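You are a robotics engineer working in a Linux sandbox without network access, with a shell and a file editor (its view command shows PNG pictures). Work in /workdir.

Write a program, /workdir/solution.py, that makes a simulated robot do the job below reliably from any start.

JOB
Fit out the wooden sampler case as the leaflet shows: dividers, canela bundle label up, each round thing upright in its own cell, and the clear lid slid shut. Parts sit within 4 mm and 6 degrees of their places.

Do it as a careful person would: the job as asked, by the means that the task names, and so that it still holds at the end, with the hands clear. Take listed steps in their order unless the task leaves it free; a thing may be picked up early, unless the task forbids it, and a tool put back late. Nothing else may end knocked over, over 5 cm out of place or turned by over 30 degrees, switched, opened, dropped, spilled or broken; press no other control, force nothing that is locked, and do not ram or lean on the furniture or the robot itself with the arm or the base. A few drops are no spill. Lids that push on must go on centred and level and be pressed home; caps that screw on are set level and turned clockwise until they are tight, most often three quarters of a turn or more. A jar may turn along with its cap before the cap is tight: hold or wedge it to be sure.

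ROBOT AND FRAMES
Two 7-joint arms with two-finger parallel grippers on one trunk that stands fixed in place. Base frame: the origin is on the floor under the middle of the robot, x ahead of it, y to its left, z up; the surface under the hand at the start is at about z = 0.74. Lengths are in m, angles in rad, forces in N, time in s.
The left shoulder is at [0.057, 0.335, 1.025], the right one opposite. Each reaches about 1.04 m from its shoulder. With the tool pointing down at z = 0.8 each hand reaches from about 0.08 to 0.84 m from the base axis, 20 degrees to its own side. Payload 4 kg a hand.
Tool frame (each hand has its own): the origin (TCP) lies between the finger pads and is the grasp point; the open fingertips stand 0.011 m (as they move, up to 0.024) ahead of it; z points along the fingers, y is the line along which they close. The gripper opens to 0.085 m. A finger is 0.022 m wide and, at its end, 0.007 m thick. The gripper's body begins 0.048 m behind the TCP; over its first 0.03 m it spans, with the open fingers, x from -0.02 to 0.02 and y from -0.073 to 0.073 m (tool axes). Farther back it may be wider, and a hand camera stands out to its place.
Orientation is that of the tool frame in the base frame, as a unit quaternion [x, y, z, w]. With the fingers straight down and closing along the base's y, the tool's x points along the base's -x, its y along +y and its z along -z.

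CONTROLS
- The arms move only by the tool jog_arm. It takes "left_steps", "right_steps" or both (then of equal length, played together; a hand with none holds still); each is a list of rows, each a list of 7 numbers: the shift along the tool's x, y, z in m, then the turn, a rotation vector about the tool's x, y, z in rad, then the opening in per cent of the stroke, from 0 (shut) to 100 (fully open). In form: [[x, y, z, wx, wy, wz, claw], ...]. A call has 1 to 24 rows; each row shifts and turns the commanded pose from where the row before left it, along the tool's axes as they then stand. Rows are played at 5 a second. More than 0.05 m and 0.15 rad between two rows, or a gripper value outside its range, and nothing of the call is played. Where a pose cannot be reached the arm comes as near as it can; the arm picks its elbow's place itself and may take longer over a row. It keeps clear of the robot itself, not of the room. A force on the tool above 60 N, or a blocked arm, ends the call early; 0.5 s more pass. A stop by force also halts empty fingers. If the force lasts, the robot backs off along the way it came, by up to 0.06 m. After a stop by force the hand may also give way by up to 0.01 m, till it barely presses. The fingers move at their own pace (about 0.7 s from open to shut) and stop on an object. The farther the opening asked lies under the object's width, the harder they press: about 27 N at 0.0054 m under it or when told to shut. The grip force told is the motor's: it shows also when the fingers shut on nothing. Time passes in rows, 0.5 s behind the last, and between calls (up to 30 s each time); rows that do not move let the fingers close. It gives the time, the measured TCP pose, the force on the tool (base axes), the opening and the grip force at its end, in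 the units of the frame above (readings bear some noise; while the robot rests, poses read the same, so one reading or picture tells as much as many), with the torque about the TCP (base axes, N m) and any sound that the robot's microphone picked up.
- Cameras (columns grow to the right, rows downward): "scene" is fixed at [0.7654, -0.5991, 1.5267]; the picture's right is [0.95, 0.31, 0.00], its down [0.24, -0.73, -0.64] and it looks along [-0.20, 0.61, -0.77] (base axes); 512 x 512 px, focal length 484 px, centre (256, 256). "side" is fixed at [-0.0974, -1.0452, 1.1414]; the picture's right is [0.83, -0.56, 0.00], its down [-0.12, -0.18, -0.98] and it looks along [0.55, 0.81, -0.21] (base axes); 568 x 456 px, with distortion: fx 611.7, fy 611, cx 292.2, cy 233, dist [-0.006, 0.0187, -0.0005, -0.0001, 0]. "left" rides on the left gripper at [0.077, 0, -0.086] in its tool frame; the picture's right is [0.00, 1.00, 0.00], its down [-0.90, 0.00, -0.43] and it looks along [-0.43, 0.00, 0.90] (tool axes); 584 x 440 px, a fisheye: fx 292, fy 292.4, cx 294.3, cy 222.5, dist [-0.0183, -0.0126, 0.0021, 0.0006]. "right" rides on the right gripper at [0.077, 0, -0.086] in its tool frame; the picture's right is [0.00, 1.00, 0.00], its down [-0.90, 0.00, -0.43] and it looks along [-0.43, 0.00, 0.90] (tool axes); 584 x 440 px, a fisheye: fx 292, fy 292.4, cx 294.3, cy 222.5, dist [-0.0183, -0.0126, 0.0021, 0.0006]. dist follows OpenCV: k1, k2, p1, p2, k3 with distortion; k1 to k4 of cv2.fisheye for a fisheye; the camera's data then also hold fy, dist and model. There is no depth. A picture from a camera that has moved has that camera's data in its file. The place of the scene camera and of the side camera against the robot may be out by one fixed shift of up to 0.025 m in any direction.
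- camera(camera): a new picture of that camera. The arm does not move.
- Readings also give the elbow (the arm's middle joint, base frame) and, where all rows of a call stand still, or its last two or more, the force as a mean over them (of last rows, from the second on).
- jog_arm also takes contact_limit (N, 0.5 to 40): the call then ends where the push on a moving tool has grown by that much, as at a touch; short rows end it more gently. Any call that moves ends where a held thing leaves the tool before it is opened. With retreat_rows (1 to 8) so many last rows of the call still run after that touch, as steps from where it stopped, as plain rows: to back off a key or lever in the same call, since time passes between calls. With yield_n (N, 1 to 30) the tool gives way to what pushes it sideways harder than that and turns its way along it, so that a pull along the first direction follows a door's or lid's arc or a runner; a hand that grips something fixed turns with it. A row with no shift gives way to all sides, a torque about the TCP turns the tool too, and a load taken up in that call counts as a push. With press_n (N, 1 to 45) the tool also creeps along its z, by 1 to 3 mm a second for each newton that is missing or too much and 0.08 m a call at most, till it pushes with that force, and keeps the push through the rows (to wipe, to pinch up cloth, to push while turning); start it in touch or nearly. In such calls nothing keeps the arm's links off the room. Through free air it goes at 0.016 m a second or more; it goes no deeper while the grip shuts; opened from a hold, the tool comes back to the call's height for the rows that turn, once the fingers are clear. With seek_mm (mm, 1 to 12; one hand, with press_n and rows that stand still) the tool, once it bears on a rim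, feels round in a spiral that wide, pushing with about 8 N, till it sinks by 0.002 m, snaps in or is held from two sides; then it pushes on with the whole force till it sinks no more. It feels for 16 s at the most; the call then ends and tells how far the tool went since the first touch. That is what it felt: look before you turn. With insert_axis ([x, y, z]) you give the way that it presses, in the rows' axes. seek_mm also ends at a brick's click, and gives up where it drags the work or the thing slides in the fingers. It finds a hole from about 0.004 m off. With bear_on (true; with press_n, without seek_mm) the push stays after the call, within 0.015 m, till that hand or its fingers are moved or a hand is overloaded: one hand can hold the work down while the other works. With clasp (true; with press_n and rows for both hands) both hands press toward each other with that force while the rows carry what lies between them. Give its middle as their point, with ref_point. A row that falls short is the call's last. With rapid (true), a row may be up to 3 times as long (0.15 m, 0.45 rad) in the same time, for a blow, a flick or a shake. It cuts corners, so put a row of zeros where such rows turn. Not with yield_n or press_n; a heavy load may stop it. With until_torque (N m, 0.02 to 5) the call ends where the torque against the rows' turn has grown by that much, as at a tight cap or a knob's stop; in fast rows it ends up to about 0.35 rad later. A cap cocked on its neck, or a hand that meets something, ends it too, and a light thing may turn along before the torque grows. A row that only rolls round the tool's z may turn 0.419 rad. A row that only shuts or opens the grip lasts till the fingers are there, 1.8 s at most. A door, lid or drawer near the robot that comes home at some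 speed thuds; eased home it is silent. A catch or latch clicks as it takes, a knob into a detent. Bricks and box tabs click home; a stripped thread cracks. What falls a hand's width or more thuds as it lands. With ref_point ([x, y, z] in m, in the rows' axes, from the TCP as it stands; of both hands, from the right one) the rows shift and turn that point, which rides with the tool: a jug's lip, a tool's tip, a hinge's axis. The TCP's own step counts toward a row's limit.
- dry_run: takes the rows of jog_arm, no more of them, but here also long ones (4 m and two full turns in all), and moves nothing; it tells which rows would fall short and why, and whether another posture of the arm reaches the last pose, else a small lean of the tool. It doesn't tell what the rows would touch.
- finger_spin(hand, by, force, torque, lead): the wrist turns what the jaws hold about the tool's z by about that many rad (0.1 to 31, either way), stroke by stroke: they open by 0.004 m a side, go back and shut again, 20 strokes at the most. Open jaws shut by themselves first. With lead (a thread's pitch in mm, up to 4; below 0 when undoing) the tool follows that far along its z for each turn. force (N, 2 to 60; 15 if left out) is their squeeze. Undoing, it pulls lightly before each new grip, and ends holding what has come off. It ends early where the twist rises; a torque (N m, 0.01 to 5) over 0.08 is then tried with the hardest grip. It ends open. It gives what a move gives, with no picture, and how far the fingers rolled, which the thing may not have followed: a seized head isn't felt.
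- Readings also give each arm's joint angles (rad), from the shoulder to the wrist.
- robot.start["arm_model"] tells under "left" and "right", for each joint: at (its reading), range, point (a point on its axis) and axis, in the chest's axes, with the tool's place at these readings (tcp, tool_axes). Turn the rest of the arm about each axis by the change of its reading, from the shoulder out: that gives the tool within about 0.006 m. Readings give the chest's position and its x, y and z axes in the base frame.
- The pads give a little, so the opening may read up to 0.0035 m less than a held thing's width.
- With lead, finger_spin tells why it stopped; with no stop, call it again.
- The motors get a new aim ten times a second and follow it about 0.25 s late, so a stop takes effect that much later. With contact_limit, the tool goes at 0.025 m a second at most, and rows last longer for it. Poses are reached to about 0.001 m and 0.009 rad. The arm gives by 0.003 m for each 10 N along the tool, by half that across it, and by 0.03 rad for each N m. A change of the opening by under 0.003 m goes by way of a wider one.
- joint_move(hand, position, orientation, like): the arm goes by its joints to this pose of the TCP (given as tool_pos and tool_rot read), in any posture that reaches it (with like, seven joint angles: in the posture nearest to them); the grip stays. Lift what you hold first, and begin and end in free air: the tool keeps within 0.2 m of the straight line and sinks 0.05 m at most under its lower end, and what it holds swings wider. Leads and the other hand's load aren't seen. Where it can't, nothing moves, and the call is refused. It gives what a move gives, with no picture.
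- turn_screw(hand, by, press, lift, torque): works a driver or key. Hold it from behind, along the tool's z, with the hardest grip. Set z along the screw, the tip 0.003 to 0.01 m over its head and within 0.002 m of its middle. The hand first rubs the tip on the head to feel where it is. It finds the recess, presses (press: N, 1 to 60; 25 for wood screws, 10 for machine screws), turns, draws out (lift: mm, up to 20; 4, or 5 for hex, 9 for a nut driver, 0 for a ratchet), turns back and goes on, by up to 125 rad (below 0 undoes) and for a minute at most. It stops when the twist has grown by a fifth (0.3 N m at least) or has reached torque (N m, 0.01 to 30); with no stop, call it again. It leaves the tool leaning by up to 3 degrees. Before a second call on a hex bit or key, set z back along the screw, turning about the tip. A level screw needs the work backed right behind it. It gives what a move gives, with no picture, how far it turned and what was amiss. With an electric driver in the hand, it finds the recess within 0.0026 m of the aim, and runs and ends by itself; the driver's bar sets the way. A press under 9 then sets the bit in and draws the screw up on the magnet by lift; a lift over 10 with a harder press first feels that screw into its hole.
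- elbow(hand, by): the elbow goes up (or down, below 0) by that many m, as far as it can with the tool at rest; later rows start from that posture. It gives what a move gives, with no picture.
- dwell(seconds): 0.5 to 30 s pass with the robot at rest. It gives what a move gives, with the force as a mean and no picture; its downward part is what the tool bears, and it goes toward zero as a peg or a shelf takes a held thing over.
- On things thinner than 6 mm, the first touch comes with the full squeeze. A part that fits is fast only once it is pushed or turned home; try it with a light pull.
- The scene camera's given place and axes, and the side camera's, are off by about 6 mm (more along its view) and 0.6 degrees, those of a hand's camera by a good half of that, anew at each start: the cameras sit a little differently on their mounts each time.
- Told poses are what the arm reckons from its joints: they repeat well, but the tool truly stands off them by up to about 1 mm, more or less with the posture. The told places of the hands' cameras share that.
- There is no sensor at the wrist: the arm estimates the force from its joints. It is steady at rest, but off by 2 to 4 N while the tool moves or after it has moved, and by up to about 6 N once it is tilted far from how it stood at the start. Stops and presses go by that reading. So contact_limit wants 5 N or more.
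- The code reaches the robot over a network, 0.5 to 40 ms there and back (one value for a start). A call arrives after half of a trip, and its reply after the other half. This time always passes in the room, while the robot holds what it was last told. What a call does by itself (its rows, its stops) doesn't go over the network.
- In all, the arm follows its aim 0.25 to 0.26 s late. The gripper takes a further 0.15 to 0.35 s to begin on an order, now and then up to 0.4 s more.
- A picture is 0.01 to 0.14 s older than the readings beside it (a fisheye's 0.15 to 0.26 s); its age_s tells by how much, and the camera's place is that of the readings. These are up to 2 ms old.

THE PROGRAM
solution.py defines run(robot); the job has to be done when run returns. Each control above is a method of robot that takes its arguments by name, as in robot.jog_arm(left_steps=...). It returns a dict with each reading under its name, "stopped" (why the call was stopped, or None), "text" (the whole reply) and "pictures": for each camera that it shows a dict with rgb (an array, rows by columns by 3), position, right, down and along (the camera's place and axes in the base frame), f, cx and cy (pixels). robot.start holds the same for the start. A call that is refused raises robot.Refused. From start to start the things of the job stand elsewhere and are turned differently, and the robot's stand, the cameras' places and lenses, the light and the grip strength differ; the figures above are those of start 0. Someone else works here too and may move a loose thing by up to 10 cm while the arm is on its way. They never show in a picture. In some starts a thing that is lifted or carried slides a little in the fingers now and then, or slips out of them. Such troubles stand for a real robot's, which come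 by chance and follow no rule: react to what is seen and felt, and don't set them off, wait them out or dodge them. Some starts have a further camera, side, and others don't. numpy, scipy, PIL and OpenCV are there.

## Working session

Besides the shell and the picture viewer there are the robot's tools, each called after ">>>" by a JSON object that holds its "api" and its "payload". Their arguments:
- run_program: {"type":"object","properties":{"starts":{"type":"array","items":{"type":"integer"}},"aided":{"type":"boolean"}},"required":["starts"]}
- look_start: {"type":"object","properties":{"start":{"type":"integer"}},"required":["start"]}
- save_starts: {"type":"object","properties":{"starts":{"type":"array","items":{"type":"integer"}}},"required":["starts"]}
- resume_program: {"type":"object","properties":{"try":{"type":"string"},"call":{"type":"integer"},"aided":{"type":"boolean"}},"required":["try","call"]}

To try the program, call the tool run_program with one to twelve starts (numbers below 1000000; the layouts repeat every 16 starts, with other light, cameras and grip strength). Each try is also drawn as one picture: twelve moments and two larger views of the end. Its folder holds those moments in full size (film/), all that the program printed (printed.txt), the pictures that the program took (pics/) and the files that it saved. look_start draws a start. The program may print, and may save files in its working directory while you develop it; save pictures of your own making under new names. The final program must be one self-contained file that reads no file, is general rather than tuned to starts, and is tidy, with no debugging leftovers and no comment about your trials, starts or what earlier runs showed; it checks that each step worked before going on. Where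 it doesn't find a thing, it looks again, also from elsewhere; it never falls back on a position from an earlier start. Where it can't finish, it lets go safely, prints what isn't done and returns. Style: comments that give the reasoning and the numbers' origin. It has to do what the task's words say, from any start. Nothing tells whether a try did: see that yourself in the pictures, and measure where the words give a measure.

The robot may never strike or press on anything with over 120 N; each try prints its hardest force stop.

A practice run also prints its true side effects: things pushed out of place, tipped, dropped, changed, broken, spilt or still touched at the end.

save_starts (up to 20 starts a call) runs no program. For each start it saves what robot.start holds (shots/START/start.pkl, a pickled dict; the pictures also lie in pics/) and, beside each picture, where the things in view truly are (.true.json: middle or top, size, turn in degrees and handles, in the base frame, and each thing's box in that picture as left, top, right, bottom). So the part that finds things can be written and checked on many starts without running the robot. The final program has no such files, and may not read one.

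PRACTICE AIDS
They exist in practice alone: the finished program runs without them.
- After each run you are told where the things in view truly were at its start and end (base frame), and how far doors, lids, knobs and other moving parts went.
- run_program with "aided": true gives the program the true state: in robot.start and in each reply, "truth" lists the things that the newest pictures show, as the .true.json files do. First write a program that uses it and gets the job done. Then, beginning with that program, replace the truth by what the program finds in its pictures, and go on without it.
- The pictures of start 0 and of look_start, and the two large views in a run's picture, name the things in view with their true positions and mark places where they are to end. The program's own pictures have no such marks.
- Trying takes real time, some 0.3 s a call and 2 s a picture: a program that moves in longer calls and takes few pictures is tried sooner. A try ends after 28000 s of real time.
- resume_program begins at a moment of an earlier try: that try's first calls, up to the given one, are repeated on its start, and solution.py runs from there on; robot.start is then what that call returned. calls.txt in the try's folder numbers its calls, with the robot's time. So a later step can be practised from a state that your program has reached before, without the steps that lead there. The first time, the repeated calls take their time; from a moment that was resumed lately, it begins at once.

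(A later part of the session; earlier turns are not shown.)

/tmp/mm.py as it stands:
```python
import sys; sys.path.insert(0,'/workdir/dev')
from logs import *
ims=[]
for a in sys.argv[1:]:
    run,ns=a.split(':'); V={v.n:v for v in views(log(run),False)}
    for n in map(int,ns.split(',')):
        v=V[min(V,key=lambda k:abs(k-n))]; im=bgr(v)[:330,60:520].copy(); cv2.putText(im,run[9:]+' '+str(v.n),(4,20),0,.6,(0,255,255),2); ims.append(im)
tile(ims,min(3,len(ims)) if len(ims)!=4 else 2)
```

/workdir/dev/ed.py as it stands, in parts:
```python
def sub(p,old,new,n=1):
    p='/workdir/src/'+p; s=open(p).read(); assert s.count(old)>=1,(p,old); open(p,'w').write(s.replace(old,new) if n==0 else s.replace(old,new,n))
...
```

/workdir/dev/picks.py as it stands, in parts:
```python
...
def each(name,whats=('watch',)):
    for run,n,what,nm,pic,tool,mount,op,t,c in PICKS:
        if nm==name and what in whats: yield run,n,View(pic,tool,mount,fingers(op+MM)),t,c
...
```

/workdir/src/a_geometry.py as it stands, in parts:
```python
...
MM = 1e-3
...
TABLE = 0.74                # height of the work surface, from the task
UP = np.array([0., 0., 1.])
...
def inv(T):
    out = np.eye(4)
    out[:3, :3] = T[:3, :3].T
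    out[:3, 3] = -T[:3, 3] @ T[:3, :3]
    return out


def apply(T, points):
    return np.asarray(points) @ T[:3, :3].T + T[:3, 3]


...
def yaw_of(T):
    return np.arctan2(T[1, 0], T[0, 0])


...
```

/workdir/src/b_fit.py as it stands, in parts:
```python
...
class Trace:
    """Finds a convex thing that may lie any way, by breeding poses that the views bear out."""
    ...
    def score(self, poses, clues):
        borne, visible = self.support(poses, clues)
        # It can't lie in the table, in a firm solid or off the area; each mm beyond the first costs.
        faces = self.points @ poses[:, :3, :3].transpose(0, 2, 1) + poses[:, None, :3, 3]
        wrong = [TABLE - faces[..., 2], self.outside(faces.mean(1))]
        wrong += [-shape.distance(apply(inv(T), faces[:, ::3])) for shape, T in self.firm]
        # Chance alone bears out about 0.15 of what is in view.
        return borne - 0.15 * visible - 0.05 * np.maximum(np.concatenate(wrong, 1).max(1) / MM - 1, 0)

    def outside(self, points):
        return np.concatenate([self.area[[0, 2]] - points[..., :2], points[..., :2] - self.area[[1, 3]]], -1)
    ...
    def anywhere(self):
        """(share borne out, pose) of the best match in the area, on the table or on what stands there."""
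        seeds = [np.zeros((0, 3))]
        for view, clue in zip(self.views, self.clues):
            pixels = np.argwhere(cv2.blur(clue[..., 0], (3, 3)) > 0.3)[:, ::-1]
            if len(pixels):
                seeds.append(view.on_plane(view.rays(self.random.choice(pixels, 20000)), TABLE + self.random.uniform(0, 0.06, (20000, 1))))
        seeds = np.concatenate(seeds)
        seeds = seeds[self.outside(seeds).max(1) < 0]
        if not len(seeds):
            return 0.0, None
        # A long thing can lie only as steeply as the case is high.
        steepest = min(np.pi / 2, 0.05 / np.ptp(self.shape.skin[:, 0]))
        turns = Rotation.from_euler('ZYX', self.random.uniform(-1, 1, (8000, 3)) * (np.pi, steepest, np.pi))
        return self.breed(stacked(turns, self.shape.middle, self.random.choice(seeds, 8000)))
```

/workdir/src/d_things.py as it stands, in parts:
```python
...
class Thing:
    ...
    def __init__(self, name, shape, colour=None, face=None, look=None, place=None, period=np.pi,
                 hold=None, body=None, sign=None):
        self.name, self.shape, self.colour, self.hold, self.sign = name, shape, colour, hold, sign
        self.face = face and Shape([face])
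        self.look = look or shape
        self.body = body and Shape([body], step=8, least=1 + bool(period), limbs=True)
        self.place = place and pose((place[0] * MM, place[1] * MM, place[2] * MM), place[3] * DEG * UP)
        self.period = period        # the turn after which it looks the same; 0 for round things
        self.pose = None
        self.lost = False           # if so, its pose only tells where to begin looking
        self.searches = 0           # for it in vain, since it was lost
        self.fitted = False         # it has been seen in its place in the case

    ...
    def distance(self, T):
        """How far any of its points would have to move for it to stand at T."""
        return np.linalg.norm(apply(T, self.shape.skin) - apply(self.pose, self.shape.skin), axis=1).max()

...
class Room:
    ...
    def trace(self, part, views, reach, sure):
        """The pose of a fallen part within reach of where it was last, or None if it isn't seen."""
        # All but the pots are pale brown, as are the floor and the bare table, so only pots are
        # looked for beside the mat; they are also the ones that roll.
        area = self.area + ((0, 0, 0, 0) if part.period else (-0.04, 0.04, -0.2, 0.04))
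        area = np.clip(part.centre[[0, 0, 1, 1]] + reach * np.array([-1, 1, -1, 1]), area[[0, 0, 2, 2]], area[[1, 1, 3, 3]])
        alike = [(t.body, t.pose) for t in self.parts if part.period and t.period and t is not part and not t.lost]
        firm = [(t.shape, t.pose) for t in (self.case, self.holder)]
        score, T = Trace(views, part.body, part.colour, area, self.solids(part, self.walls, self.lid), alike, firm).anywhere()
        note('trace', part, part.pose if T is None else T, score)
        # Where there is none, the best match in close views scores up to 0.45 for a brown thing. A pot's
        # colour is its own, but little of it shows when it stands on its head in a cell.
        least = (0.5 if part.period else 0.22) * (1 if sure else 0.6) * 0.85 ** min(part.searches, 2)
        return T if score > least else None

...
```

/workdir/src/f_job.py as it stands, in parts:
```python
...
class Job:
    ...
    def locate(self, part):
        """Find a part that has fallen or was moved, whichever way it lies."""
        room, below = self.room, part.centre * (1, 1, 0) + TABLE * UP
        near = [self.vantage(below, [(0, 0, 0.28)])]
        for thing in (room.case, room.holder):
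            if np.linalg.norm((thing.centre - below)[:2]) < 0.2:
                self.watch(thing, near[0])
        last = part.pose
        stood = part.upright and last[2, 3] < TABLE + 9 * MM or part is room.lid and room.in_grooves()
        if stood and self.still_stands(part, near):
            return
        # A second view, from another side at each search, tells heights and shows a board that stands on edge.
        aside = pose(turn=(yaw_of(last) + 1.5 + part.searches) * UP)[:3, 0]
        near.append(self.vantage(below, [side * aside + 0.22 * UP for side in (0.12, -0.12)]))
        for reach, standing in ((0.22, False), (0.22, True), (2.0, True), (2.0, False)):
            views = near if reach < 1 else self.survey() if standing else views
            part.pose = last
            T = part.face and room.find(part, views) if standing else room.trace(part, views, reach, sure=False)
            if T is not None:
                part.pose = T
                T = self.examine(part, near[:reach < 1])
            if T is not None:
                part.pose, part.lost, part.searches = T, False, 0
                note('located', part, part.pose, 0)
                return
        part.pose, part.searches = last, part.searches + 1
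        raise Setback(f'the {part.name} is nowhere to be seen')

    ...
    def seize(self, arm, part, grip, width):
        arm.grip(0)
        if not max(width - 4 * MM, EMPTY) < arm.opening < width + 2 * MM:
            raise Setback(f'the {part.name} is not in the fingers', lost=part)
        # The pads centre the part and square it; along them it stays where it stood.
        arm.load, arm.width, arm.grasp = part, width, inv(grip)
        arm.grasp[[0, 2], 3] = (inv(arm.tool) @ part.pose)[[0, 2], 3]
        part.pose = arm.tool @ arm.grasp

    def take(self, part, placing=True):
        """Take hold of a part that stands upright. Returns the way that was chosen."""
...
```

```bash
cd /workdir; sed -n 361,700p src/f_job.py; cat dev/t_falls.py; cat dev/falls.py
```

```text
        if not home:
            self.withdraw(arm)
            self.tamp(part)

    # ------------------------------------------------------------ the steps of the leaflet

    def set_bundle(self, way):
        """The fingers need room behind the bundle, so it is set down short and pushed to the back."""
        arm = way.arm
        self.lower(way)
        # It has 2.5 mm of play toward the ribs at each end; a touch of both centres it, as the case gives way.
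        middle = arm.aim
        for shift in (3 * MM, -3 * MM, 0):
            arm.move(pose(shift * self.room.case.pose[:3, 0]) @ middle, rest=1, pace=0.05)
        self.let_go(arm, self.room.case.pose @ way.spot)
        self.withdraw(arm)
        self.push_bundle()

    def push_bundle(self):
        case, bundle = self.room.case, self.room.bundle
        arm, end = best_push(self.room)
        start = pose((0, -22 * MM, 0)) @ end
        self.engage(arm).travel(lifted(case.pose @ start, 0.055), claw=STROKE)
        if self.watch(case, arm.look()) > 10 * MM:
            raise Setback('the case has been moved')
        arm.settle(lifted(case.pose @ start, 0.055))
        if arm.descend(case.pose @ start) > 2 * MM:
            raise Setback('the fingers met something in front of the bundle', lost=bundle)
        arm.move(arm.onward(arm.lack(case.pose @ end)), pace=0.05, rest=1)
        arm.move(pose(-5 * MM * case.pose[:3, 1]) @ arm.aim)
        bundle.pose = nearest(case.pose @ bundle.place, bundle.pose, np.pi)

    def set_long(self, way):
        """It is only 1 mm shorter than the case is wide, so it goes in askew and centres itself as it is squared."""
        arm, spot, part = way.arm, way.spot, way.arm.load
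        askew = min((spot @ pose(turn=a * DEG * UP) for a in (15, -15)),
                    key=lambda T: burden(arm, self.over(arm, T, 43 * MM), arm.width, part))
        self.carry(arm, askew)
        self.sink(arm, askew, 43 * MM)        # 3 mm above the bundle, 3 mm below the groove
        arm.move(arm.onward(arm.lack(self.over(arm, spot, 43 * MM)) * (0, 0, 0, 0, 0, 1)), pace=0.25)
        self.hover(arm, spot, 31 * MM)
        if spot[2, 3] < RIB_TOP:
            return self.seat(way)
        # There is no room for a finger between it and the bundle: it slides down between the pads.
        self.let_go(arm, lifted(self.room.case.pose @ spot, FLOOR - spot[2, 3]))
        self.rub(arm, 0, 2.5 * MM)
        self.withdraw(arm)
        self.tamp(part)

    def set_short(self, way):
        """It has 1 mm of play between the front wall and the plain divider, so it goes down along the wall."""
        clear = pose((0, 4 * MM, 0)) @ way.spot
        self.carry(way.arm, clear)
        self.hover(way.arm, clear, 34 * MM)
        way.arm.settle(self.over(way.arm, pose((0, -1 * MM, 0)) @ way.spot, 34 * MM), pace=0.05)
        self.seat(way)

    def lower(self, way):
        arm, spot = way.arm, way.spot
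        self.carry(arm, spot)
        self.hover(arm, spot, 33 * MM)
        # A part that has slid down in the fingers meets the floor early, which does no harm.
        if arm.descend(self.over(arm, spot, spot[2, 3])) > 12 * MM:
            raise Setback(f'the {arm.load.name} met something on its way down')

    def set_pot(self, way):
        self.lower(way)
        self.let_go(way.arm, lifted(self.room.case.pose @ way.spot, FLOOR - way.spot[2, 3]))

    def set_lid(self, way):
        """The plate has 3 mm of play between the cheeks: one edge goes in first, and guides the other."""
        arm, spot = way.arm, way.spot

        def tool(side, outward, roll, height):
            edge = pose((side * 96 * MM, 0, 0))
            T = spot @ pose((side * outward, 0, height)) @ edge @ pose(turn=(0, side * roll, 0)) @ inv(edge)
            return self.over(arm, T, T[2, 3])

        # Near its shut place the camera has the whole case in view.
        self.carry(arm, pose((0, 0.8 * LID_TRAVEL, 0)) @ spot)
        side = min((1, -1), key=lambda side: arm.strain(tool(side, 0, 4 * DEG, 0.06)))
        arm.move(tool(side, -6 * MM, 4 * DEG, 18 * MM), rest=2, pace=0.5)
        self.check_load(arm, arm.look())
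        arm.settle(tool(side, -6 * MM, 4 * DEG, 18 * MM))
        # Midway up the 10 mm cheek, the low edge is brought to bear on it; the case gives way.
        if arm.descend(tool(side, -6 * MM, 4 * DEG, 4 * MM)) > 2 * MM:
            raise Setback('the lid met something above the ledge')
        arm.settle(tool(side, 4 * MM, 4 * DEG, 4 * MM), pace=0.1)
        arm.move(arm.onward(arm.lack(tool(side, 4 * MM, 0, 2 * MM))), rest=1, pace=0.1)
        self.check_load(arm, arm.look())
        self.slide_lid(arm)

    def slide_lid(self, arm):
        """Slide the lid home from wherever it lies on the ledge."""
        room, case, lid = self.room, self.room.case, self.room.lid

        def gap():
            return room.misplacement(lid)[1]

        # Held by its grooves alone it would bind, so it is carried until over half of it is in.
        while gap() > 60 * MM:
            arm.settle(self.over(arm, pose((0, -gap(), 0)) @ lid.place, LEDGE), pace=0.1)
            short, view = arm.press(case.pose[:3, 1] * 30 * MM), arm.look()
            note('pushed', lid, lid.pose, short / MM)
            self.check_load(arm, view)
            if short + self.watch(case, view) > 10 * MM:
                raise Setback('the lid has jammed')
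        # One pad pushes it the rest of the way; once it is shut, the case slides along.
        self.let_go(arm, lid.pose, 3 * MM)
        arm.press(case.pose[:3, 1] * (gap() + 4 * MM))
        lid.pose = case.pose @ lid.place
        arm.move(pose(case.pose[:3, 1] * -1.5 * MM) @ arm.aim)

    def feel_lid(self):
        """Were one edge of the plate on top of its lip, the handle would stand 5 mm too high."""
        lid = self.room.lid
        arm, goal = self.reach_over(lid, lid.pose[:3, 3] + lid.height * UP)
        high = arm.descend(goal, limit=5, pace=0.05)
        note('felt', lid, lid.pose, high / MM)
        self.withdraw(arm)
        if high > 2.5 * MM:
            lid.pose = lifted(lid.pose, min(high, 5 * MM))
            self.take(lid)
            raise Setback('the lid is not in both grooves')

    # ------------------------------------------------------------ moving the case

    def drag_case(self, end):
        """One pull by the rim; the case stays on the table, so nothing in it can fall."""
        room, case = self.room, self.room.case
        plan = best_drag(room, end)
        if plan is None:
            raise Setback('no hand can move the case')
        arm, grip = plan
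        self.engage(arm).travel(lifted(case.pose @ grip, 45 * MM), claw=9 * MM + SPARE)
        arm.straighten()
        arm.run([], rest=2)
        if self.watch(case, arm.look()) > 15 * MM:
            raise Setback('the case has been moved')
        arm.settle(lifted(case.pose @ grip, 16 * MM))
        if arm.descend(case.pose @ grip) > 2 * MM:
            raise Setback('the fingers met something above the rim of the case', lost=case)
        arm.grip(0)
        # The path is that of a hand over the case's middle, so that the case turns on the spot.
        held, pivot = inv(case.pose) @ arm.aim, hand_pose((0, 0, 0), 0)
        stop = arm.play([T @ inv(pivot) @ held for T in glide(case.pose @ pivot, end @ pivot, pace=0.2)], rest=1)
        note('dragged', case, end, arm.opening / MM)
        end = arm.tool @ inv(held) if stop else end
        room.put(case, flat(*end[:2, 3], yaw_of(end)))
        arm.grip(9 * MM + SPARE)
        arm.rise(45 * MM, rest=2)
        self.watch(case, arm.look())

    def move_case(self, site):
        """Shift the case to the site, then turn it there, a quarter turn at most for each grip."""
        case = self.room.case
        path = between(case.pose, site)
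        for pot in in_the_way(self.room, path):
            self.put_down(self.fetch(pot, placing=False).arm, path)
        for _ in range(8):
            turn = wrap(yaw_of(site) - yaw_of(case.pose))
            if np.linalg.norm(site[:2, 3] - case.pose[:2, 3]) > 12 * MM:
                self.drag_case(flat(*site[:2, 3], yaw_of(case.pose)))
            elif abs(turn) > 6 * DEG:
                self.drag_case(flat(*site[:2, 3], yaw_of(case.pose) + turn / np.ceil(abs(turn) / (95 * DEG))))
            else:
                return

    # ------------------------------------------------------------ mishaps

    def rake(self, part, shift):
        """Shift a part by pressing the shut fingertips on its top."""
        top = part.centre + part.body.depth(part.body.middle, part.pose[2, :3]) * UP
        arm, T = self.reach_over(part, top, shift)
        part.lost = True
        arm.descend(lifted(T, -6 * MM), limit=5, pace=0.05)
        arm.play([arm.aim] * 4 + glide(arm.aim, pose(shift) @ arm.aim, pace=0.05), rest=1, press_n=8)
        arm.aim = arm.tool
        part.pose = pose(shift) @ part.pose
        self.withdraw(arm)

    def hand_over(self, giver):
        """Pass a long part to the other hand, which turns it by a quarter. Returns the arm that holds it."""
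        part, taker = giver.load, giver.other
        meeting = best_meeting(giver) if can_pass(giver, inv(giver.grasp)) else None
        if meeting is None:
            return giver
        T, grip, width = meeting
        # The way there can leave an elbow far out, which the long straight moves would take to the wall.
        giver.travel(T @ inv(giver.grasp))
        giver.straighten()
        giver.settle(T @ inv(giver.grasp))
        goal = part.pose @ grip
        taker.travel(goal @ pose((0, 0, -STANDOFF)), claw=width + 2 * SPARE)
        taker.straighten()
        try:
            taker.settle(goal @ pose((0, 0, -40 * MM)))
            giver.run([], rest=1)
            if taker.press(taker.lack(goal)[:3]) > 3 * MM:
                raise Setback(f'the hands met over the {part.name}')
            self.seize(taker, part, grip, width)
            self.let_go(giver, part.pose, SPARE)
        finally:
            free = giver if taker.load else taker
            free.move(free.aim @ pose((0, 0, -STANDOFF)), claw=free.opening + SPARE * (free is taker), pace=0.5)
        return self.engage(taker)

    def rescue(self, part):
        """Pinch a part as it lies and set it on the mat, nearer to upright; or else make room for that."""
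        pinch = best_pinch(self.room, part, self.failed_pinches)
        if pinch is None:
            return self.rake(part, best_shift(self.room, part))
        arm, grip, width, lean, spare = pinch
        goal = leaning(part.pose @ grip, lean, width)
        say('  pinch', arm.side, 'w%.0f lean %.0f spare %.0f' % (width / MM, lean / DEG, spare / MM), np.round(grip[:3, 2], 2), np.round(apply(grip, (0, 0, fingertip(width))) / MM))
        self.failed_pinches.append(goal)
        self.engage(arm).travel(goal @ pose((0, 0, -45 * MM)), claw=width + spare)
        arm.settle(goal @ pose((0, 0, -45 * MM)))
        # A board that lies flat is so low that the tips must feel for what it lies on.
        beyond = 3 * MM * (np.ptp(apply(part.pose, part.body.skin)[:, 2]) < 8 * MM)
        if arm.press(arm.lack(goal)[:3] + beyond * goal[:3, 2], limit=6, pace=0.07) > beyond + 3 * MM:
            raise Setback(f'the fingers met something at the {part.name}', lost=part)
        self.seize(arm, part, grip, width)
        arm.rise(25 * MM, rest=1)
        self.failed_pinches.pop()
        if part.period and best_rest(part, grip, width)[0]:
            arm = self.hand_over(arm)
        self.put_down(arm)
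        part.lost = True

    def disengage(self, arm):
        """Take the hand up and out of whatever it was at; a lid must come out of its grooves first."""
        room = self.room
        if arm.load is room.lid and room.in_grooves():
            arm.move(pose(room.case.pose[:3, 1] * (room.misplacement(room.lid)[1] - LID_TRAVEL - 5 * MM)) @ arm.aim, pace=0.15)
        elif not arm.load and arm.claw < arm.opening - EMPTY:
            arm.grip(arm.opening + 5 * MM)
        if not np.allclose(arm.above(arm.aim, 0.06), arm.aim):
            self.withdraw(arm)

    def recover(self):
        """Free the hands, and find all that is lost."""
        room = self.room
        for arm in room.arms:
            self.disengage(arm)
        for thing in (room.case, room.holder):
            if thing.lost:
                room.put(thing, self.seek(thing, [self.vantage(thing.centre, [(0, 0, 0.28)])]))
                thing.lost = False
        for arm in room.arms:
            if arm.load:
                self.put_down(arm)
        for part in room.parts:
            if part.lost:
                self.locate(part)

    # ------------------------------------------------------------ the whole

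    def install(self, part):
        """Take an upright part to its place, and look where it has come to stand."""
        room = self.room
        if part is room.lid and room.in_grooves():
            self.slide_lid(self.take(part).arm)
        else:
            if part is room.lid and part.pose[2, 3] < TABLE + FLOOR:
                self.review()
            way = choose(room, part)
            if way is None or way.cost > COMFORT:
                site = better_site(room, part, way.cost if way else np.inf)
                say(part.name, way and round(way.cost, 1), 'site', site is not None and np.round([*site[:2, 3], yaw_of(site) / DEG], 2))
                if site is not None:
                    self.move_case(site)
            step = (self.set_bundle if part is room.bundle else self.set_lid if part is room.lid else
                    self.set_pot if part in room.pots else self.set_long if part in room.dividers[:2] else self.set_short)
            step(self.fetch(part))
        self.withdraw(self.busy)
        self.verify(part, self.busy.look())

    def advance(self, part):
        """Whatever brings a part nearer to its place, from how it lies now."""
        room, off = self.room, self.room.misplacement(part)
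        if room.in_place(part):
            if part is room.lid:
                self.feel_lid()
            part.fitted = True
        elif part in (room.bundle, *room.pots) and part.upright and room.in_place(part, 19 * MM) and abs(off[2]) < 2 * MM:
            shift = part.pose[:3, :3] @ off[:3]
            if part is room.bundle and shift @ room.case.pose[:3, 1] > 2 * MM:
                self.push_bundle()
                part.lost = True
            else:
                self.rake(part, shift)
        elif part is room.lid and room.in_grooves() or part.upright and choose(room, part, placing=False):
            self.install(part)
        else:
            self.rescue(part)

    def attempt(self, action, *arguments):
        """Returns whether the action went through."""
        try:
            action(*arguments)
        except (Setback, self.robot.Refused) as trouble:
            print(f'Setback: {trouble}.')
            say('   at', len(REC.log))
            return False
        return True

    def work(self):
        if not any(self.attempt(self.take_stock) for _ in range(3)):
            return
        # A part takes two rounds if all goes well, and up to about eight after a bad fall.
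        rounds = dict.fromkeys(self.room.parts, 16)
        while True:
            part = next((part for part in self.room.parts if not part.fitted), None)
            if part is None or not rounds[part] or any(part.searches > 4 for part in self.room.parts):
                return
            rounds[part] -= 1
            if self.attempt(self.recover):
                self.attempt(self.advance, part)

    def leave(self, arm):
        """Set down what the hand still holds, and take it out of the way."""
        self.disengage(arm)
        if arm.load and not self.attempt(self.put_down, arm) and arm.load:
            arm.press(-0.3 * UP)
            self.let_go(arm, arm.load.pose, SPARE)
        self.disengage(arm)
        self.park(arm)


def run(robot):
    job = Job(robot)
    job.work()
    for arm in sorted(job.room.arms, key=lambda arm: not arm.load):
        job.attempt(job.leave, arm)
    undone = [part.name for part in job.room.parts if not part.fitted]
    print('Not in place: ' + ', '.join(undone) + '.' if undone else 'The case is fitted out and shut.')
"""t_falls.py part-of-n : traces the cached falls with the present source"""
from falls import *
import time
g=lib('/workdir/dev/notes.py'); g['note']=lambda *a:None
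for kv in sys.argv[3:]: exec(kv,g)
FILES=sorted(glob.glob(DIR+'/*.pkl'))
sel=[f for f in FILES if pickle.load(open(f,'rb'))['sure']==(sys.argv[2]!='weak')]
k,n=map(int,sys.argv[1].split('/'))
T0=g['Trace']; last=[]
class Tr(T0):
    def anywhere(s): r=T0.anywhere(s); last.append((r,getattr(s,'visible',0),s)); return r
g['Trace']=Tr
for f in sel[k::n]:
    d=load(f,g); R,p=d['room'],d['part']; t0=time.time()
    R.trace(p,d['views'],d['reach'],d['sure']); (sc,T),vis,_=last[-1]; dt=time.time()-t0
    ts=[t for t in d['truth'] if t['name']==g['NAMES'].get(p.name,p.name)]
    line='%s %s %-9s v%d %.2f vis %.2f %2.0fs'%(d['run'][1:3],d['run'][9:]+':%d'%d['n'],p.name[:9],len(d['views']),sc,vis,dt)
    if ts and T is not None:
        c=apply(T,p.shape.middle); t=min(ts,key=lambda t:np.linalg.norm(t['centre']-c)); e=(c-t['centre'])@T[:3,:3]*1e3
        tl=np.arccos(np.clip(T[2,2],-1,1))/DEG; fold=lambda a:min(a,180-a)
        line+=' e[%3.0f %3.0f %3.0f] dt%3.0f'%(*e,fold(tl)-fold(t['tilt']))
    if sys.argv[2]=='false':
        ghost=g['Thing']('g',p.shape,body=None); big=g['Shape']([g['box'](*np.c_[p.body.skin.min(0)*1e3-3,p.body.skin.max(0)*1e3+3].ravel())])
        class Tf(Tr):
            def __init__(s,v,sh,col,area,cov,masked,firm): T0.__init__(s,v,sh,col,area+(-.05,.05,-.05,.05),cov,masked+[(big,T)],firm)
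        g['Trace']=Tf; R.trace(p,d['views'],d['reach'],True); g['Trace']=Tr
        line+='  false %.2f vis %.2f'%(last[-1][0][0],last[-1][1])
    print(line,flush=True)
"""Caches the first traces after each fall (room state, views, truth): falls.py RUNPREFIX..."""
from replay import *
import os,io,contextlib
DIR='/tmp/falls'; os.makedirs(DIR,exist_ok=True)
def pack(v): return (dict(rgb=v.rgb.astype(np.uint8),f=v.focal[0],fy=v.focal[1],cx=v.centre[0],cy=v.centre[1],dist=v.dist),v.tool,v.mount.copy(),v.claw)
def collect(run):
    count={}
    def hook(g):
        Room=g['Room']; t0=Room.trace; A=g['Arm']; l0=A.look; sb=g['Setback'].__init__
        def look(s): v=l0(s); v.claw=s.opening+.001; return v
        A.look=look
        def init(s,m,lost=None):
            if 'nowhere' in m: raise End('')
            sb(s,m,lost)
        g['Setback'].__init__=init
        def trace(s,part,views,reach,sure):
            n=len(g['REC'].log)-1
            if reach<1:
                state={t.name:(t.pose,t.lost,t.fitted) for t in s.things}
                pickle.dump(dict(run=run,n=n,name=part.name,views=[pack(v) for v in views],reach=reach,sure=sure,state=state,area=s.area,truth=g['truth_now']()),open('%s/%s_%03d.pkl'%(DIR,run,n),'wb'))
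            return t0(s,part,views,reach,sure)
        Room.trace=trace
    with contextlib.redirect_stdout(io.StringIO()): replay(run,hook=hook)
def load(f,g):
    d=pickle.load(open(f,'rb')); R=g['Room'](); R.area=d['area']
    for t in R.things: t.pose,t.lost,t.fitted=d['state'][t.name]
    R.walls.pose=None
    d['views']=[g['View'](p,tool,m,g['fingers'](c)) for p,tool,m,c in d['views']]
    d['room']=R; d['part']=[p for p in R.parts if p.name==d['name']][0]
    return d
if __name__=='__main__':
    for pre in sys.argv[1:]:
        for d in sorted(glob.glob('/workdir/runs/%s*'%pre)):
            if os.path.exists(d+'/notes.txt') and ' trace ' in open(d+'/notes.txt').read(): collect(os.path.basename(d))
```

```bash
cd /workdir; cat src/e_plan.py | sed -n 150,338p; ls /tmp/falls | grep 027
```

```text
    picks = [pick for pick in sorted(picks, key=lambda pick: pick[0])[:5] if pick[0] < cost]
    # Both arms work best about 0.55 m ahead, between the shoulders.
    spots = [start[:2, 3] + (x, y) for x in np.arange(-10, 6) * 0.02 for y in np.arange(-5, 6) * 0.025]
    spots.sort(key=lambda p: 0.4 * np.linalg.norm(p - start[:2, 3]) + max(0.05, np.linalg.norm(p - (0.55, 0.02))))
    best, limit = None, cost - 1.5
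    for turn in sorted(np.arange(-150, 181, 30) * DEG, key=abs) if picks else ():
        # Round things in the way can be set aside; try the best site for each number of them.
        sites = {}
        for site in (flat(*spot, yaw_of(start) + turn) for spot in spots):
            if on_mat(room, apply(site, FOOTPRINT.skin), 5 * MM):
                blocking = in_the_way(room, between(start, site))
                if set(blocking) <= set(room.pots):
                    sites.setdefault(len(blocking), (site, blocking))
                    if not blocking:
                        break
        for site, blocking in sites.values():
            for pot in blocking:
                pot.pose = None
            room.put(room.case, site)
            cost = min(pick + best_spot(arm, part, grip)[0] for pick, arm, grip in picks) + len(blocking) + abs(turn)
            for thing, T in zip(room.things, poses):
                thing.pose = T
            if cost < limit:
                best, limit = site, cost
        if best is not None and limit < picks[0][0] + 6:
            break
    return best


def best_drag(room, end):
    """(arm, tool in the case's frame) for dragging the case to a pose by its rim, or None."""
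    case, options = room.case, []
    # Midway along a side wall or the back wall; 12 mm down, the tips stay above all that is inside.
    holds = [(97.5, 0, 90), (97.5, 0, -90), (-97.5, 0, 90), (-97.5, 0, -90), (0, 79.5, 0), (0, 79.5, 180)]
    for arm, (x, y, azimuth), tilt in itertools.product(room.arms, holds, TILTS[:3]):
        grip = hand_pose((x * MM, y * MM, 44 * MM + 11 * MM * abs(np.sin(tilt))), azimuth * DEG, tilt)
        grip = grip @ pose((0, 0, -fingertip(9 * MM)))
        cost = max(burden(arm, T @ grip, 9 * MM + SPARE, case, *room.inside(case))
                   for T in [case.pose, *between(case.pose, end, 4)])
        options.append((cost + 6 * abs(tilt), arm, grip))
    cost, arm, grip = min(options, key=lambda option: option[0])
    return (arm, grip) if cost < np.inf else None


# ---------------------------------------------------------------- fallen parts
# A part that can't be taken by its usual hold is pinched wherever there is room and stood up on the
# mat. A pot is turned by a quarter at a time by tilting the hand; a long part changes hands for that.

STANDOFF = 0.2              # from here a hand goes straight to a part that the other one holds


def frame(closing, approach, tips, width):
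    """The tool pose with these directions whose fingertips meet a thing of this width at a point."""
    T = np.eye(4)
    T[:3] = np.c_[np.cross(closing, approach), closing, approach, tips - fingertip(width) * approach]
    return T


def resting(part, up):
    """The part's pose on a level surface at the origin, with a direction of its own pointing up."""
    axis = np.cross(up, UP)
    T = pose(turn=(unit(axis) if axis.any() else np.array([1, 0, 0])) * np.arccos(np.clip(up[2], -1, 1)))
    T[:3, 3] = -np.r_[apply(T, part.shape.middle)[:2], apply(T, part.shape.skin)[:, 2].min()]
    return T


def best_rest(part, grip, width, give=1 * MM):
    """(quarter turns from upright, resting pose) nearest to upright that a hand with this grip can give."""
    side = -grip[:3, 2] * (not part.period, 1, 0)
    for quarters, up in enumerate((UP, unit(side), -UP)):
        rest = resting(part, up)
        tool = lifted(rest @ grip, TABLE)
        if up.any() and tool[2, 2] < -np.cos(62 * DEG) and off_table(lifted(tool, give), width):
            return quarters, rest
    return None


def brink(room, x):
    """How far x lies within the strip along the table's near edge from which a dropped part may tumble off."""
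    return max(0, room.area[0] + 0.17 - x)


def free_spot(arm, path=()):
    """The nearest pose on the mat for what the arm holds, clear of all else and of the case's path."""
    room, part, grip = arm.room, arm.load, inv(arm.grasp)
    quarters, rest = best_rest(part, grip, arm.width, give=4 * MM) or (0, resting(part, UP))
    now = yaw_of(part.pose @ inv(rest))
    spots = sorted(itertools.product(np.arange(*room.area[:2], 0.025), np.arange(*room.area[2:], 0.025), np.arange(-5, 7) * 30 * DEG),
                   key=lambda spot: np.linalg.norm(spot[:2] - part.centre[:2]) + 0.1 * abs(spot[2]) + 2 * brink(room, spot[0]))
    for (gap, ease), (x, y, turn) in itertools.product(((28 * MM, 1), (12 * MM, 4)), spots):
        spot = flat(x, y, now + turn) @ rest
        skin, tools = apply(spot, part.shape.skin), [spot @ grip]
        if quarters and part.period:
            # Whether it can change hands next depends on the camera's side, so both must be open.
            tools.append(tools[0] @ pose(turn=np.pi * UP))
        elif quarters == 1:
            # It will be stood up next, by a hand that leans over its top end.
            tools.append(hand_pose(apply(spot, part.shape.middle), np.arctan2(spot[1, 2], spot[0, 2]), -45 * DEG) @ pose((0, 0, -0.02)))
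        if (on_mat(room, skin, gap) and all(arm.strain(lifted(T, 0.06)) < ease for T in tools)
                and room.clearance(skin, part) > gap and swept([room.case.pose, *path], skin) > gap + 12 * MM
                and all(burden(arm, lifted(T, 5 * MM), arm.width + SPARE, part) < ease + 0.5 and arm.posture(T) is not None for T in tools)):
            if arm.route(lifted(tools[0], 25 * MM), arm.opening) is not None:
                return spot
            arm.missed.append(tools[0])
    raise Setback(f'no free place for the {part.name}')


def pinches(part):
    """(drawback, tool in the part's frame, width) for each way to pinch a part as it lies."""
    body, up = part.body, part.pose[2, :3]
    size = np.ptp(body.skin, axis=0)
    sides = [(np.array([-np.sin(a), np.cos(a), 0]), part.hold.width) for a in np.radians(range(0, 360, 180 if part.period else 15))]
    ends = [] if part.period > np.pi else [(UP, size[2]), (-UP, size[2])]
    shifts = [x for x in np.array([25, -25, 0, 50, -50, 75, -75]) * MM if abs(x) < size[0] / 2 - 8 * MM]
    for (closing, width), shift in itertools.product(sides + ends, shifts):
        if abs(closing @ up) > 0.8:
            continue
        down, middle = unit(closing * (closing @ up) - up), body.middle + (shift, 0, 0)
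        top = body.depth(middle, -down)
        # Across a round side, the pads hold down to 7 mm above its widest line.
        least = top - 7 * MM if not part.period and not closing[2] and abs(down[2]) < 0.7 else 0
        for depth, tilt in itertools.product(np.array([23, 18, 13, 9, 6, 3.5]) * MM, np.radians([0, 15, -15, 30, -30, 45, -45, 57, -57])):
            grip = frame(closing, pose(turn=closing * tilt)[:3, :3] @ down, middle + (depth - top) * down, width)
            rest = least < depth < 2 * top and best_rest(part, grip, width)
            if rest:
                yield 6 * rest[0] + 15 * MM / (depth - least) + 2 * abs(tilt) + 2 * abs(closing @ up) + 20 * abs(abs(shift) - 25 * MM), grip, width


def can_pass(arm, grip):
    """With both cameras away from the robot, the part's top must not face away from the other hand."""
    return grip[2, 1] * np.sign(arm.shoulder[1]) > -0.5


def best_pinch(room, part, failed):
    """(arm, tool in the part's frame, width, lean, spare) of the best pinch for which there is room, or None."""
    best, limit = None, np.inf
    for drawback, grip, width in sorted(pinches(part), key=lambda pinch: pinch[0]):
        if drawback > limit:
            break
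        for lean, spare in itertools.product(np.radians([0, 12, -12]), np.array([16, 8, 4]) * MM):
            T, extra = leaning(part.pose @ grip, lean, width), drawback + 10 * abs(lean) + 12 * MM / spare
            if extra > limit or not off_table(T, width + spare) or any(
                    np.all(np.abs(twist_of(inv(T) @ other)) < np.repeat([8 * MM, 20 * DEG], 3)) for other in failed):
                continue
            way_in = np.concatenate([apply(T @ pose((0, 0, -back)), fingers(width + spare).skin) for back in (0, 0.02, 0.04)])
            # A finger that comes down beyond a divider would close on that too.
            closing = np.concatenate([apply(T, fingers(width + u * spare).skin) for u in (0, 0.5)])
            if room.clearance(way_in) > 0.3 * MM and room.clearance(closing, part) > 0.3 * MM:
                for arm in room.arms:
                    cost = extra + burden(arm, T, width + spare, part) + 6 * bool(part.period and not can_pass(arm, grip))
                    if cost < limit and arm.posture(T) is not None:
                        best, limit = (arm, grip, width, lean, spare), cost
    return best


def best_meeting(giver):
    """(the part's pose, the taker's tool in its frame, width) for handing a long part over, or None."""
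    room, part, taker, grip = giver.room, giver.load, giver.other, inv(giver.grasp)
    size = np.ptp(part.body.skin, axis=0)
    # The taker comes at right angles, and 50 mm farther along, since the hands are 40 mm thick.
    across, approach = np.round(unit(grip[:3, 2] * (0, 1, 1))), -np.round(grip[:3, 1]) * np.sign(giver.shoulder[1])
    held = apply(grip, (0, 0, fingertip(giver.width)))[0]
    extent, width = np.abs(approach) @ size, np.abs(across) @ size
    tips = part.body.middle + (held - np.copysign(50 * MM, held), 0, 0) + approach * (min(part.hold.depth, extent) - extent / 2)
    take = frame(across * np.sign(np.cross(across, approach) @ grip[:3, 0]), approach, tips, width)
    options = []
    for lean, x, y, yaw in itertools.product(np.radians([45, 30, 60]), (0.12, 0.2), (-0.1, 0, 0.1), np.radians([0, -30, 30])):
        rest = resting(part, -np.cos(lean) * across - np.sin(lean) * approach)
        T = flat(room.area[0] + x, y, yaw - yaw_of(rest @ grip), TABLE + 0.085) @ rest
        options.append((giver.strain(T @ grip) + taker.strain(T @ take) + abs(lean - np.pi / 4) + abs(yaw) + 30 * brink(room, T[0, 3]), T))
    for cost, T in sorted(options, key=lambda option: option[0]):
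        tools = [(arm, T @ tool @ pose((0, 0, -back))) for back in (0, STANDOFF) for arm, tool in ((giver, grip), (taker, take))]
        if cost < np.inf and all(room.clearance(apply(tool, WRIST.skin), part) > 20 * MM for _, tool in tools):
            postures = [arm.posture(tool) for arm, tool in tools]
            if all(joints is not None for joints in postures):
                forearms = [arm.links(joints)[:6] for (arm, _), joints in zip(tools, postures)]
                if np.linalg.norm(np.r_[forearms[0], forearms[2]][:, None] - np.r_[forearms[1], forearms[3]], axis=2).min() > 0.25:
                    return T, take, width
    return None


def best_shift(room, part):
    """The level shift, with nothing in its way, that gives the hand most room around a part."""
    skin = apply(part.pose, part.body.skin)
    # What matters is the distance to things that stand higher than the part's upper third.
    crown, now = skin * (1, 1, 0) + (skin[:, 2].max() - 2 * MM) * UP, min(room.clearance(skin + 2 * MM * UP, part), 0)
    shifts = [length * MM * np.array([np.cos(a), np.sin(a), 0]) for length in (5, 10, 16, 25) for a in np.radians(range(0, 360, 30))]
    shifts = [s for s in shifts if all(room.clearance(skin + 2 * MM * UP + u * s, part) > now - 1 * MM for u in (0.5, 1))]
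    return max(shifts, key=lambda s: room.clearance(crown + s, part), default=np.zeros(3))
027_start134_087.pkl
027_start134_092.pkl
027_start134_133.pkl
027_start134_137.pkl
027_start134_194.pkl
027_start134_199.pkl
027_start134_225.pkl
027_start134_231.pkl
```

```bash
cd /workdir/dev; cat ed.py; cat > /tmp/e1.py <<'EOF'
import sys; sys.path.insert(0,'/workdir/dev')
from ed import *
sub('b_fit.py','''        wrong += [-shape.distance(apply(inv(T), faces[:, ::3])) for shape, T in self.firm]
''','''        wrong += [-shape.distance(apply(inv(T), faces[:, ::3])) for shape, T in self.firm]
        # Nor can it hang in the air: it is down on the mat (or the lid's plate), or within 45 mm of a firm solid.
        aloft = [shape.distance(apply(inv(T), faces.mean(1))) - 45 * MM for shape, T in self.firm]
        wrong.append(np.min([faces[..., 2].min(1) - TABLE - 4 * MM, *aloft], 0)[:, None] / 4)
''')
sub('b_fit.py','''        # A long thing can lie only as steeply as the case is high.
        steepest = min(np.pi / 2, 0.05 / np.ptp(self.shape.skin[:, 0]))
''','''        # A long thing can lie only as steeply as the rim of the case lets it lean.
        steepest = min(np.pi / 2, 0.075 / np.ptp(self.shape.skin[:, 0]))
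''')
sub('d_things.py','''        self.searches = 0           # for it in vain, since it was lost
''','''        self.searches = 0           # for it, since a hand last had it
        self.missed_at = None       # its pose before the first of them
''')
sub('d_things.py','''0.85 ** min(part.searches, 2)''','''0.85 ** min(part.searches - 1, 2)''')
sub('f_job.py','''        room, below = self.room, part.centre * (1, 1, 0) + TABLE * UP
        near = [''','''        # If no hand got hold of it after the last search, that search may have been misled.
        part.pose = part.missed_at = part.missed_at if part.searches else part.pose
        part.searches += 1
        room, below = self.room, part.centre * (1, 1, 0) + TABLE * UP
        near = [''')
sub('f_job.py','''yaw_of(last) + 1.5 + part.searches''','''yaw_of(last) + 0.5 + part.searches''')
sub('f_job.py','''                part.pose, part.lost, part.searches = T, False, 0
''','''                part.pose, part.lost = T, False
''')
sub('f_job.py','''        part.pose, part.searches = last, part.searches + 1
''','''        part.pose = last
''')
sub('f_job.py','''        part.pose = arm.tool @ arm.grasp

    def take''','''        part.pose, part.searches = arm.tool @ arm.grasp, 0

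    def take''')
sub('f_job.py','''            part.fitted = True
''','''            part.fitted, part.searches = True, 0
''')
sub('f_job.py','''any(part.searches > 4 for part in self.room.parts)''','''any(p.lost and p.searches > 6 for p in self.room.parts)''')
EOF
python3 /tmp/e1.py; grep -n "searches" ../src/*.py; ls /tmp/falls | grep -c 027
```

```text
def sub(p,old,new,n=1):
    p='/workdir/src/'+p; s=open(p).read(); assert s.count(old)>=1,(p,old); open(p,'w').write(s.replace(old,new) if n==0 else s.replace(old,new,n))
def between(p,a,b,new):
    p='/workdir/src/'+p; s=open(p).read(); i=s.index(a); j=s.index(b,i) if b else len(s); open(p,'w').write(s[:i]+new+s[j:])
../src/d_things.py:106:        self.searches = 0           # for it, since a hand last had it
../src/d_things.py:299:        least = (0.5 if part.period else 0.22) * (1 if sure else 0.6) * 0.85 ** min(part.searches - 1, 2)
../src/f_job.py:139:        part.pose = part.missed_at = part.missed_at if part.searches else part.pose
../src/f_job.py:140:        part.searches += 1
../src/f_job.py:151:        aside = pose(turn=(yaw_of(last) + 0.5 + part.searches) * UP)[:3, 0]
../src/f_job.py:234:        part.pose, part.searches = arm.tool @ arm.grasp, 0
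../src/f_job.py:648:            part.fitted, part.searches = True, 0
../src/f_job.py:678:            if part is None or not rounds[part] or any(p.lost and p.searches > 6 for p in self.room.parts):
14
```

```bash
cd /workdir/dev; cat > /tmp/e2.py <<'EOF'
import sys; sys.path.insert(0,'/workdir/dev')
from ed import *
sub('f_job.py','''        # If no hand got hold of it after the last search, that search may have been misled.
        part.pose = part.missed_at = part.missed_at if part.searches else part.pose
''','''        # Until a hand has it again, any find may be a mistake, so every other search starts afresh.
        if part.searches % 2 == 0:
            part.pose = part.missed_at = part.missed_at if part.searches else part.pose
''')
sub('f_job.py''',''' or any(p.lost and p.searches > 6 for p in self.room.parts)''','')
sub('f_job.py','''        # A part takes two rounds if all goes well, and up to about eight after a bad fall.
        rounds = dict.fromkeys(self.room.parts, 16)''','''        # A part takes two rounds if all goes well; a search, a rake or a quarter turn after a fall is one more each.
        rounds = dict.fromkeys(self.room.parts, 20)''')
sub('e_plan.py','''for length in (5, 10, 16, 25) for a''','''for length in (5, 10, 16, 25, 40) for a''')
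sub('e_plan.py','''for u in (0.5, 1))]
    return max''','''for u in (0.25, 0.5, 1))]
    return max''')
EOF
python3 /tmp/e2.py; sed -n 1,150p ../src/e_plan.py; ls /tmp/falls | grep 027
```

```text
# ---------------------------------------------------------------- choosing hand and grip

TILTS = np.array([0, 10, -10, 20, -20]) * DEG
SPARE = 16 * MM             # how much wider than a part the fingers come down over it


class Way:
    """One way to carry a part: the arm, the tool in the part's frame, the part's turn at the pick,
    the hand's lean there, and where the part is let go in the case's frame."""

    def __init__(self, cost, arm, grip, turn, lean, spot):
        self.cost, self.arm, self.grip, self.turn, self.lean, self.spot = cost, arm, grip, turn, lean, spot

    def pick(self, part):
        return leaning(part.pose @ self.turn @ self.grip, self.lean, part.hold.width)


def leaning(T, lean, opening):
    """The tool, leant sideways about its fingertips."""
    tips = pose((0, 0, fingertip(opening)))
    return T @ tips @ pose(turn=(lean, 0, 0)) @ inv(tips)


def off_table(T, opening):
    return min(apply(T, WRIST.skin)[:, 2].min() - 10 * MM, apply(T, fingers(opening).skin)[:, 2].min()) > TABLE


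def burden(arm, T, opening, *skip):
    """What it costs to come down to a pose: the arm's strain and the lack of room for the hand."""
    strain = max(arm.strain(T), arm.strain(lifted(T, 0.06)))
    if (strain == np.inf or np.linalg.norm((T - arm.other.berth)[:2, 3]) < 0.27 or not off_table(T, opening)
            or arm.room.clearance(apply(T, WRIST.skin), *skip) < 10 * MM):
        return np.inf
    gap = arm.room.clearance(apply(T, fingers(opening).skin), *skip)
    return strain + 3 * MM / gap if gap > 0.3 * MM else np.inf


def best_pick(arm, part, grip):
    """(cost, turn, lean) of the easiest way to take a part with this grip."""
    # A light part rights itself between the pads, so a hand at its limit may lean a little.
    for leans in ([0], [-3 * DEG, 3 * DEG], [-6 * DEG, 6 * DEG]):
        options = [(burden(arm, leaning(part.pose @ turn @ grip, lean, part.hold.width), part.hold.width + SPARE, part)
                    + 20 * abs(lean), turn, lean) for turn in part.turns()[::1 if part.period else 2] for lean in leans]
        best = min(options, key=lambda option: option[0])
        if best[0] < np.inf:
            break
    return best


def best_spot(arm, part, grip):
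    """(cost, pose in the case's frame) of the easiest way to set a part in with this grip."""
    case, opening = arm.room.case.pose, part.hold.width + 2 * MM
    options = []
    # In a corner cell the outer finger needs the pot a little toward the middle of the case.
    inward = -unit(np.sign(part.place[:3, 3] - (0, 8.5 * MM, 0)) * (1, 1, 0))
    for shift, turn in itertools.product([0] if part.period else [0, 1 * MM, 2 * MM], part.turns()):
        spot = pose(shift * inward) @ part.hold.release @ part.place @ turn
        cost = burden(arm, case @ spot @ grip, opening, part) + shift / MM
        if part is arm.room.lid:
            spot = pose((0, -LID_TRAVEL, 0)) @ spot
            cost = max(cost, burden(arm, case @ spot @ grip, opening, part))
            if arm.room.clearance(apply(case @ spot, part.shape.skin), arm.room.case, *arm.room.parts) < 5 * MM:
                cost = np.inf
        options.append((cost, spot))
    return min(options, key=lambda option: option[0])


def choose(room, part, placing=True):
    """The easiest way to take a part and, if `placing`, to bring it to its place; or None."""
    best = None
    for tilt, arm in itertools.product(TILTS, room.arms):
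        if best and best.cost < 6 * abs(tilt):
            break
        for grip in part.grips(tilt):
            pick, turn, lean = best_pick(arm, part, grip)
            if pick < np.inf:
                place, spot = best_spot(arm, part, grip) if placing else (0, None)
                cost = pick + place + 6 * abs(tilt)
                if cost < (best.cost if best else np.inf):
                    best = Way(cost, arm, grip, turn, lean, spot)
    return best


def best_touch(room, part, point, shift):
    """(arm, tool pose) for the shut fingertips to bear on a point of a part, and to go on by a shift."""
    options = []
    for arm, azimuth, tilt in itertools.product(room.arms, yaw_of(room.case.pose) + np.radians(range(0, 360, 15)), TILTS):
        T = hand_pose(point + 11 * MM * abs(np.sin(tilt)) * UP, azimuth, tilt) @ pose((0, 0, -fingertip(0)))
        cost = max(burden(arm, pose(s) @ T, 0, part) for s in (0 * shift, shift))
        options.append((cost + 6 * abs(tilt) + np.linalg.norm(arm.lack(T) * (1, 1, 1, 0.1, 0.1, 0.1)), arm, T))
    cost, arm, T = min(options, key=lambda option: option[0])
    if cost == np.inf:
        raise Setback(f'no hand can get at the {part.name}', lost=part)
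    return arm, T


def best_push(room):
    """(arm, tool in the case's frame) at which the open fingers' edges have pushed the bundle home."""
    options = []
    for arm, side, tilt in itertools.product(room.arms, (1, -1), TILTS):
        # A finger's edge is 11 mm from its middle; where the tips trail, it bears 23 mm above them.
        lead = 11 * MM + max(0, -23 * MM * np.tan(side * tilt))
        tips = (0, room.bundle.place[1, 3] - room.bundle.hold.width / 2 - lead, 12 * MM + 11 * MM * abs(np.sin(tilt)))
        T = hand_pose(tips, side * np.pi / 2, tilt) @ pose((0, 0, -fingertip(STROKE)))
        cost = max(burden(arm, room.case.pose @ pose((0, y * MM, 0)) @ T, STROKE, room.bundle) for y in (0, -22))
        options.append((cost + 6 * abs(tilt) + np.linalg.norm(arm.lack(room.case.pose @ T)[:3]), arm, T))
    cost, arm, T = min(options, key=lambda option: option[0])
    if cost == np.inf:
        raise Setback('no hand can push the bundle', lost=room.bundle)
    return arm, T


# ---------------------------------------------------------------- moving the case

COMFORT = 7.5               # a way that costs more than this is worth moving the case for
FOOTPRINT = Shape([box(-102, 102, -84, 84, 0, 56)], step=12)


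def between(start, end, count=8):
    """Poses of the case on the way from start to end: first it is shifted, then turned on the spot."""
    turn = wrap(yaw_of(end) - yaw_of(start))
    shifted = [flat(*(start[:2, 3] + u * (end - start)[:2, 3]), yaw_of(start)) for u in np.linspace(0, 1, count)[1:]]
    return shifted + [flat(*end[:2, 3], yaw_of(start) + u * turn) for u in np.linspace(0, 1, 2 * count)[1:]]


def swept(path, points):
    """The least distance between the points and the case as it goes along a path."""
    return FOOTPRINT.distance(np.concatenate([apply(inv(T), points) for T in path])).min()


def in_the_way(room, path):
    """The things that the case would come closer to than 12 mm, unless they are that close already."""
    things = [t for t in room.things if t.pose is not None and t not in (room.case, room.walls, *room.inside(room.case))]
    skins = [apply(t.pose, t.shape.skin[t.shape.skin[:, 2] < RIM]) for t in things]
    return [t for t, skin in zip(things, skins)
            if swept(path, skin) < min(12 * MM, swept([room.case.pose], skin) - 3 * MM) or swept(path[-1:], skin) < 8 * MM]


def on_mat(room, points, margin):
    return np.all(points[:, :2] > room.area[[0, 2]] + margin) and np.all(points[:, :2] < room.area[[1, 3]] - margin)


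def better_site(room, part, cost):
    """A pose to which the case can be dragged and where the part goes in with more ease, or None."""
    start, poses = room.case.pose, [t.pose for t in room.things]
    picks = [(6 * abs(tilt) + best_pick(arm, part, grip)[0], arm, grip)
             for tilt in TILTS for arm in room.arms for grip in part.grips(tilt)]
    picks = [pick for pick in sorted(picks, key=lambda pick: pick[0])[:5] if pick[0] < cost]
027_start134_087.pkl
027_start134_092.pkl
027_start134_133.pkl
027_start134_137.pkl
027_start134_194.pkl
027_start134_199.pkl
027_start134_225.pkl
027_start134_231.pkl
027_start134_264.pkl
027_start134_268.pkl
027_start134_348.pkl
027_start134_354.pkl
027_start134_396.pkl
027_start134_402.pkl
027_start134_426.pkl
027_start136_056.pkl
027_start136_062.pkl
```

```bash
cd /workdir/dev; sed -i "s#FILES=sorted(glob.glob(DIR+'/\*.pkl'))#FILES=sorted(glob.glob(DIR+'/'+os.environ.get('PAT','*')+'.pkl'))#" t_falls.py; PAT='027_start134*' timeout 560 python3 t_falls.py 0/1 sure; PAT='027_start134_[34]*' timeout 200 python3 t_falls.py 0/1 weak
```

```text
27 134:92 canela bu v3 0.75 vis 0.00  9s e[ -3  -0   1] dt  0
27 134:137 plain lon v3 0.60 vis 0.00 12s e[ -3   0   0] dt  0
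27 134:199 left shor v3 0.65 vis 0.00  9s e[ -1  -0  -1] dt  3
27 134:231 left shor v3 0.61 vis 0.00  9s e[ -0   0  -1] dt  0
27 134:268 right sho v3 0.80 vis 0.00 10s e[  0  -1  -0] dt -1
27 134:354 mirra tin v3 0.73 vis 0.00 11s e[  0  -0   1] dt  3
27 134:402 rosa tin  v3 0.21 vis 0.00 11s e[  0  -1  -1] dt  0
27 134:426 rosa tin  v2 0.26 vis 0.00  6s e[-131 194 243] dt 58
27 134:348 mirra tin v2 0.73 vis 0.00  7s e[ -1   0  -1] dt  3
27 134:396 rosa tin  v2 0.26 vis 0.00  7s e[  2  -2  -2] dt  6
```

```bash
cd /workdir/dev; cat > /tmp/var.py <<'EOF'
_i=Trace.__init__
def _n(s,*a):
    _i(s,*a); s.normals=s.normals*(s.normals[:,2:]>-0.9)
Trace.__init__=_n
EOF
PAT='027_start134_[34]*' timeout 200 python3 t_falls.py 0/1 sure "exec(open('/tmp/var.py').read())"; python3 /tmp/mm.py 027_start134:396,400,402; ls /tmp/falls | grep -c 027
```

```text
27 134:354 mirra tin v3 0.73 vis 0.00 10s e[ -0   0   1] dt  1
27 134:402 rosa tin  v3 0.26 vis 0.00  8s e[  0   0  -1] dt  4
27 134:426 rosa tin  v2 0.16 vis 0.00  6s e[-167 -147 -273] dt 50
31
```

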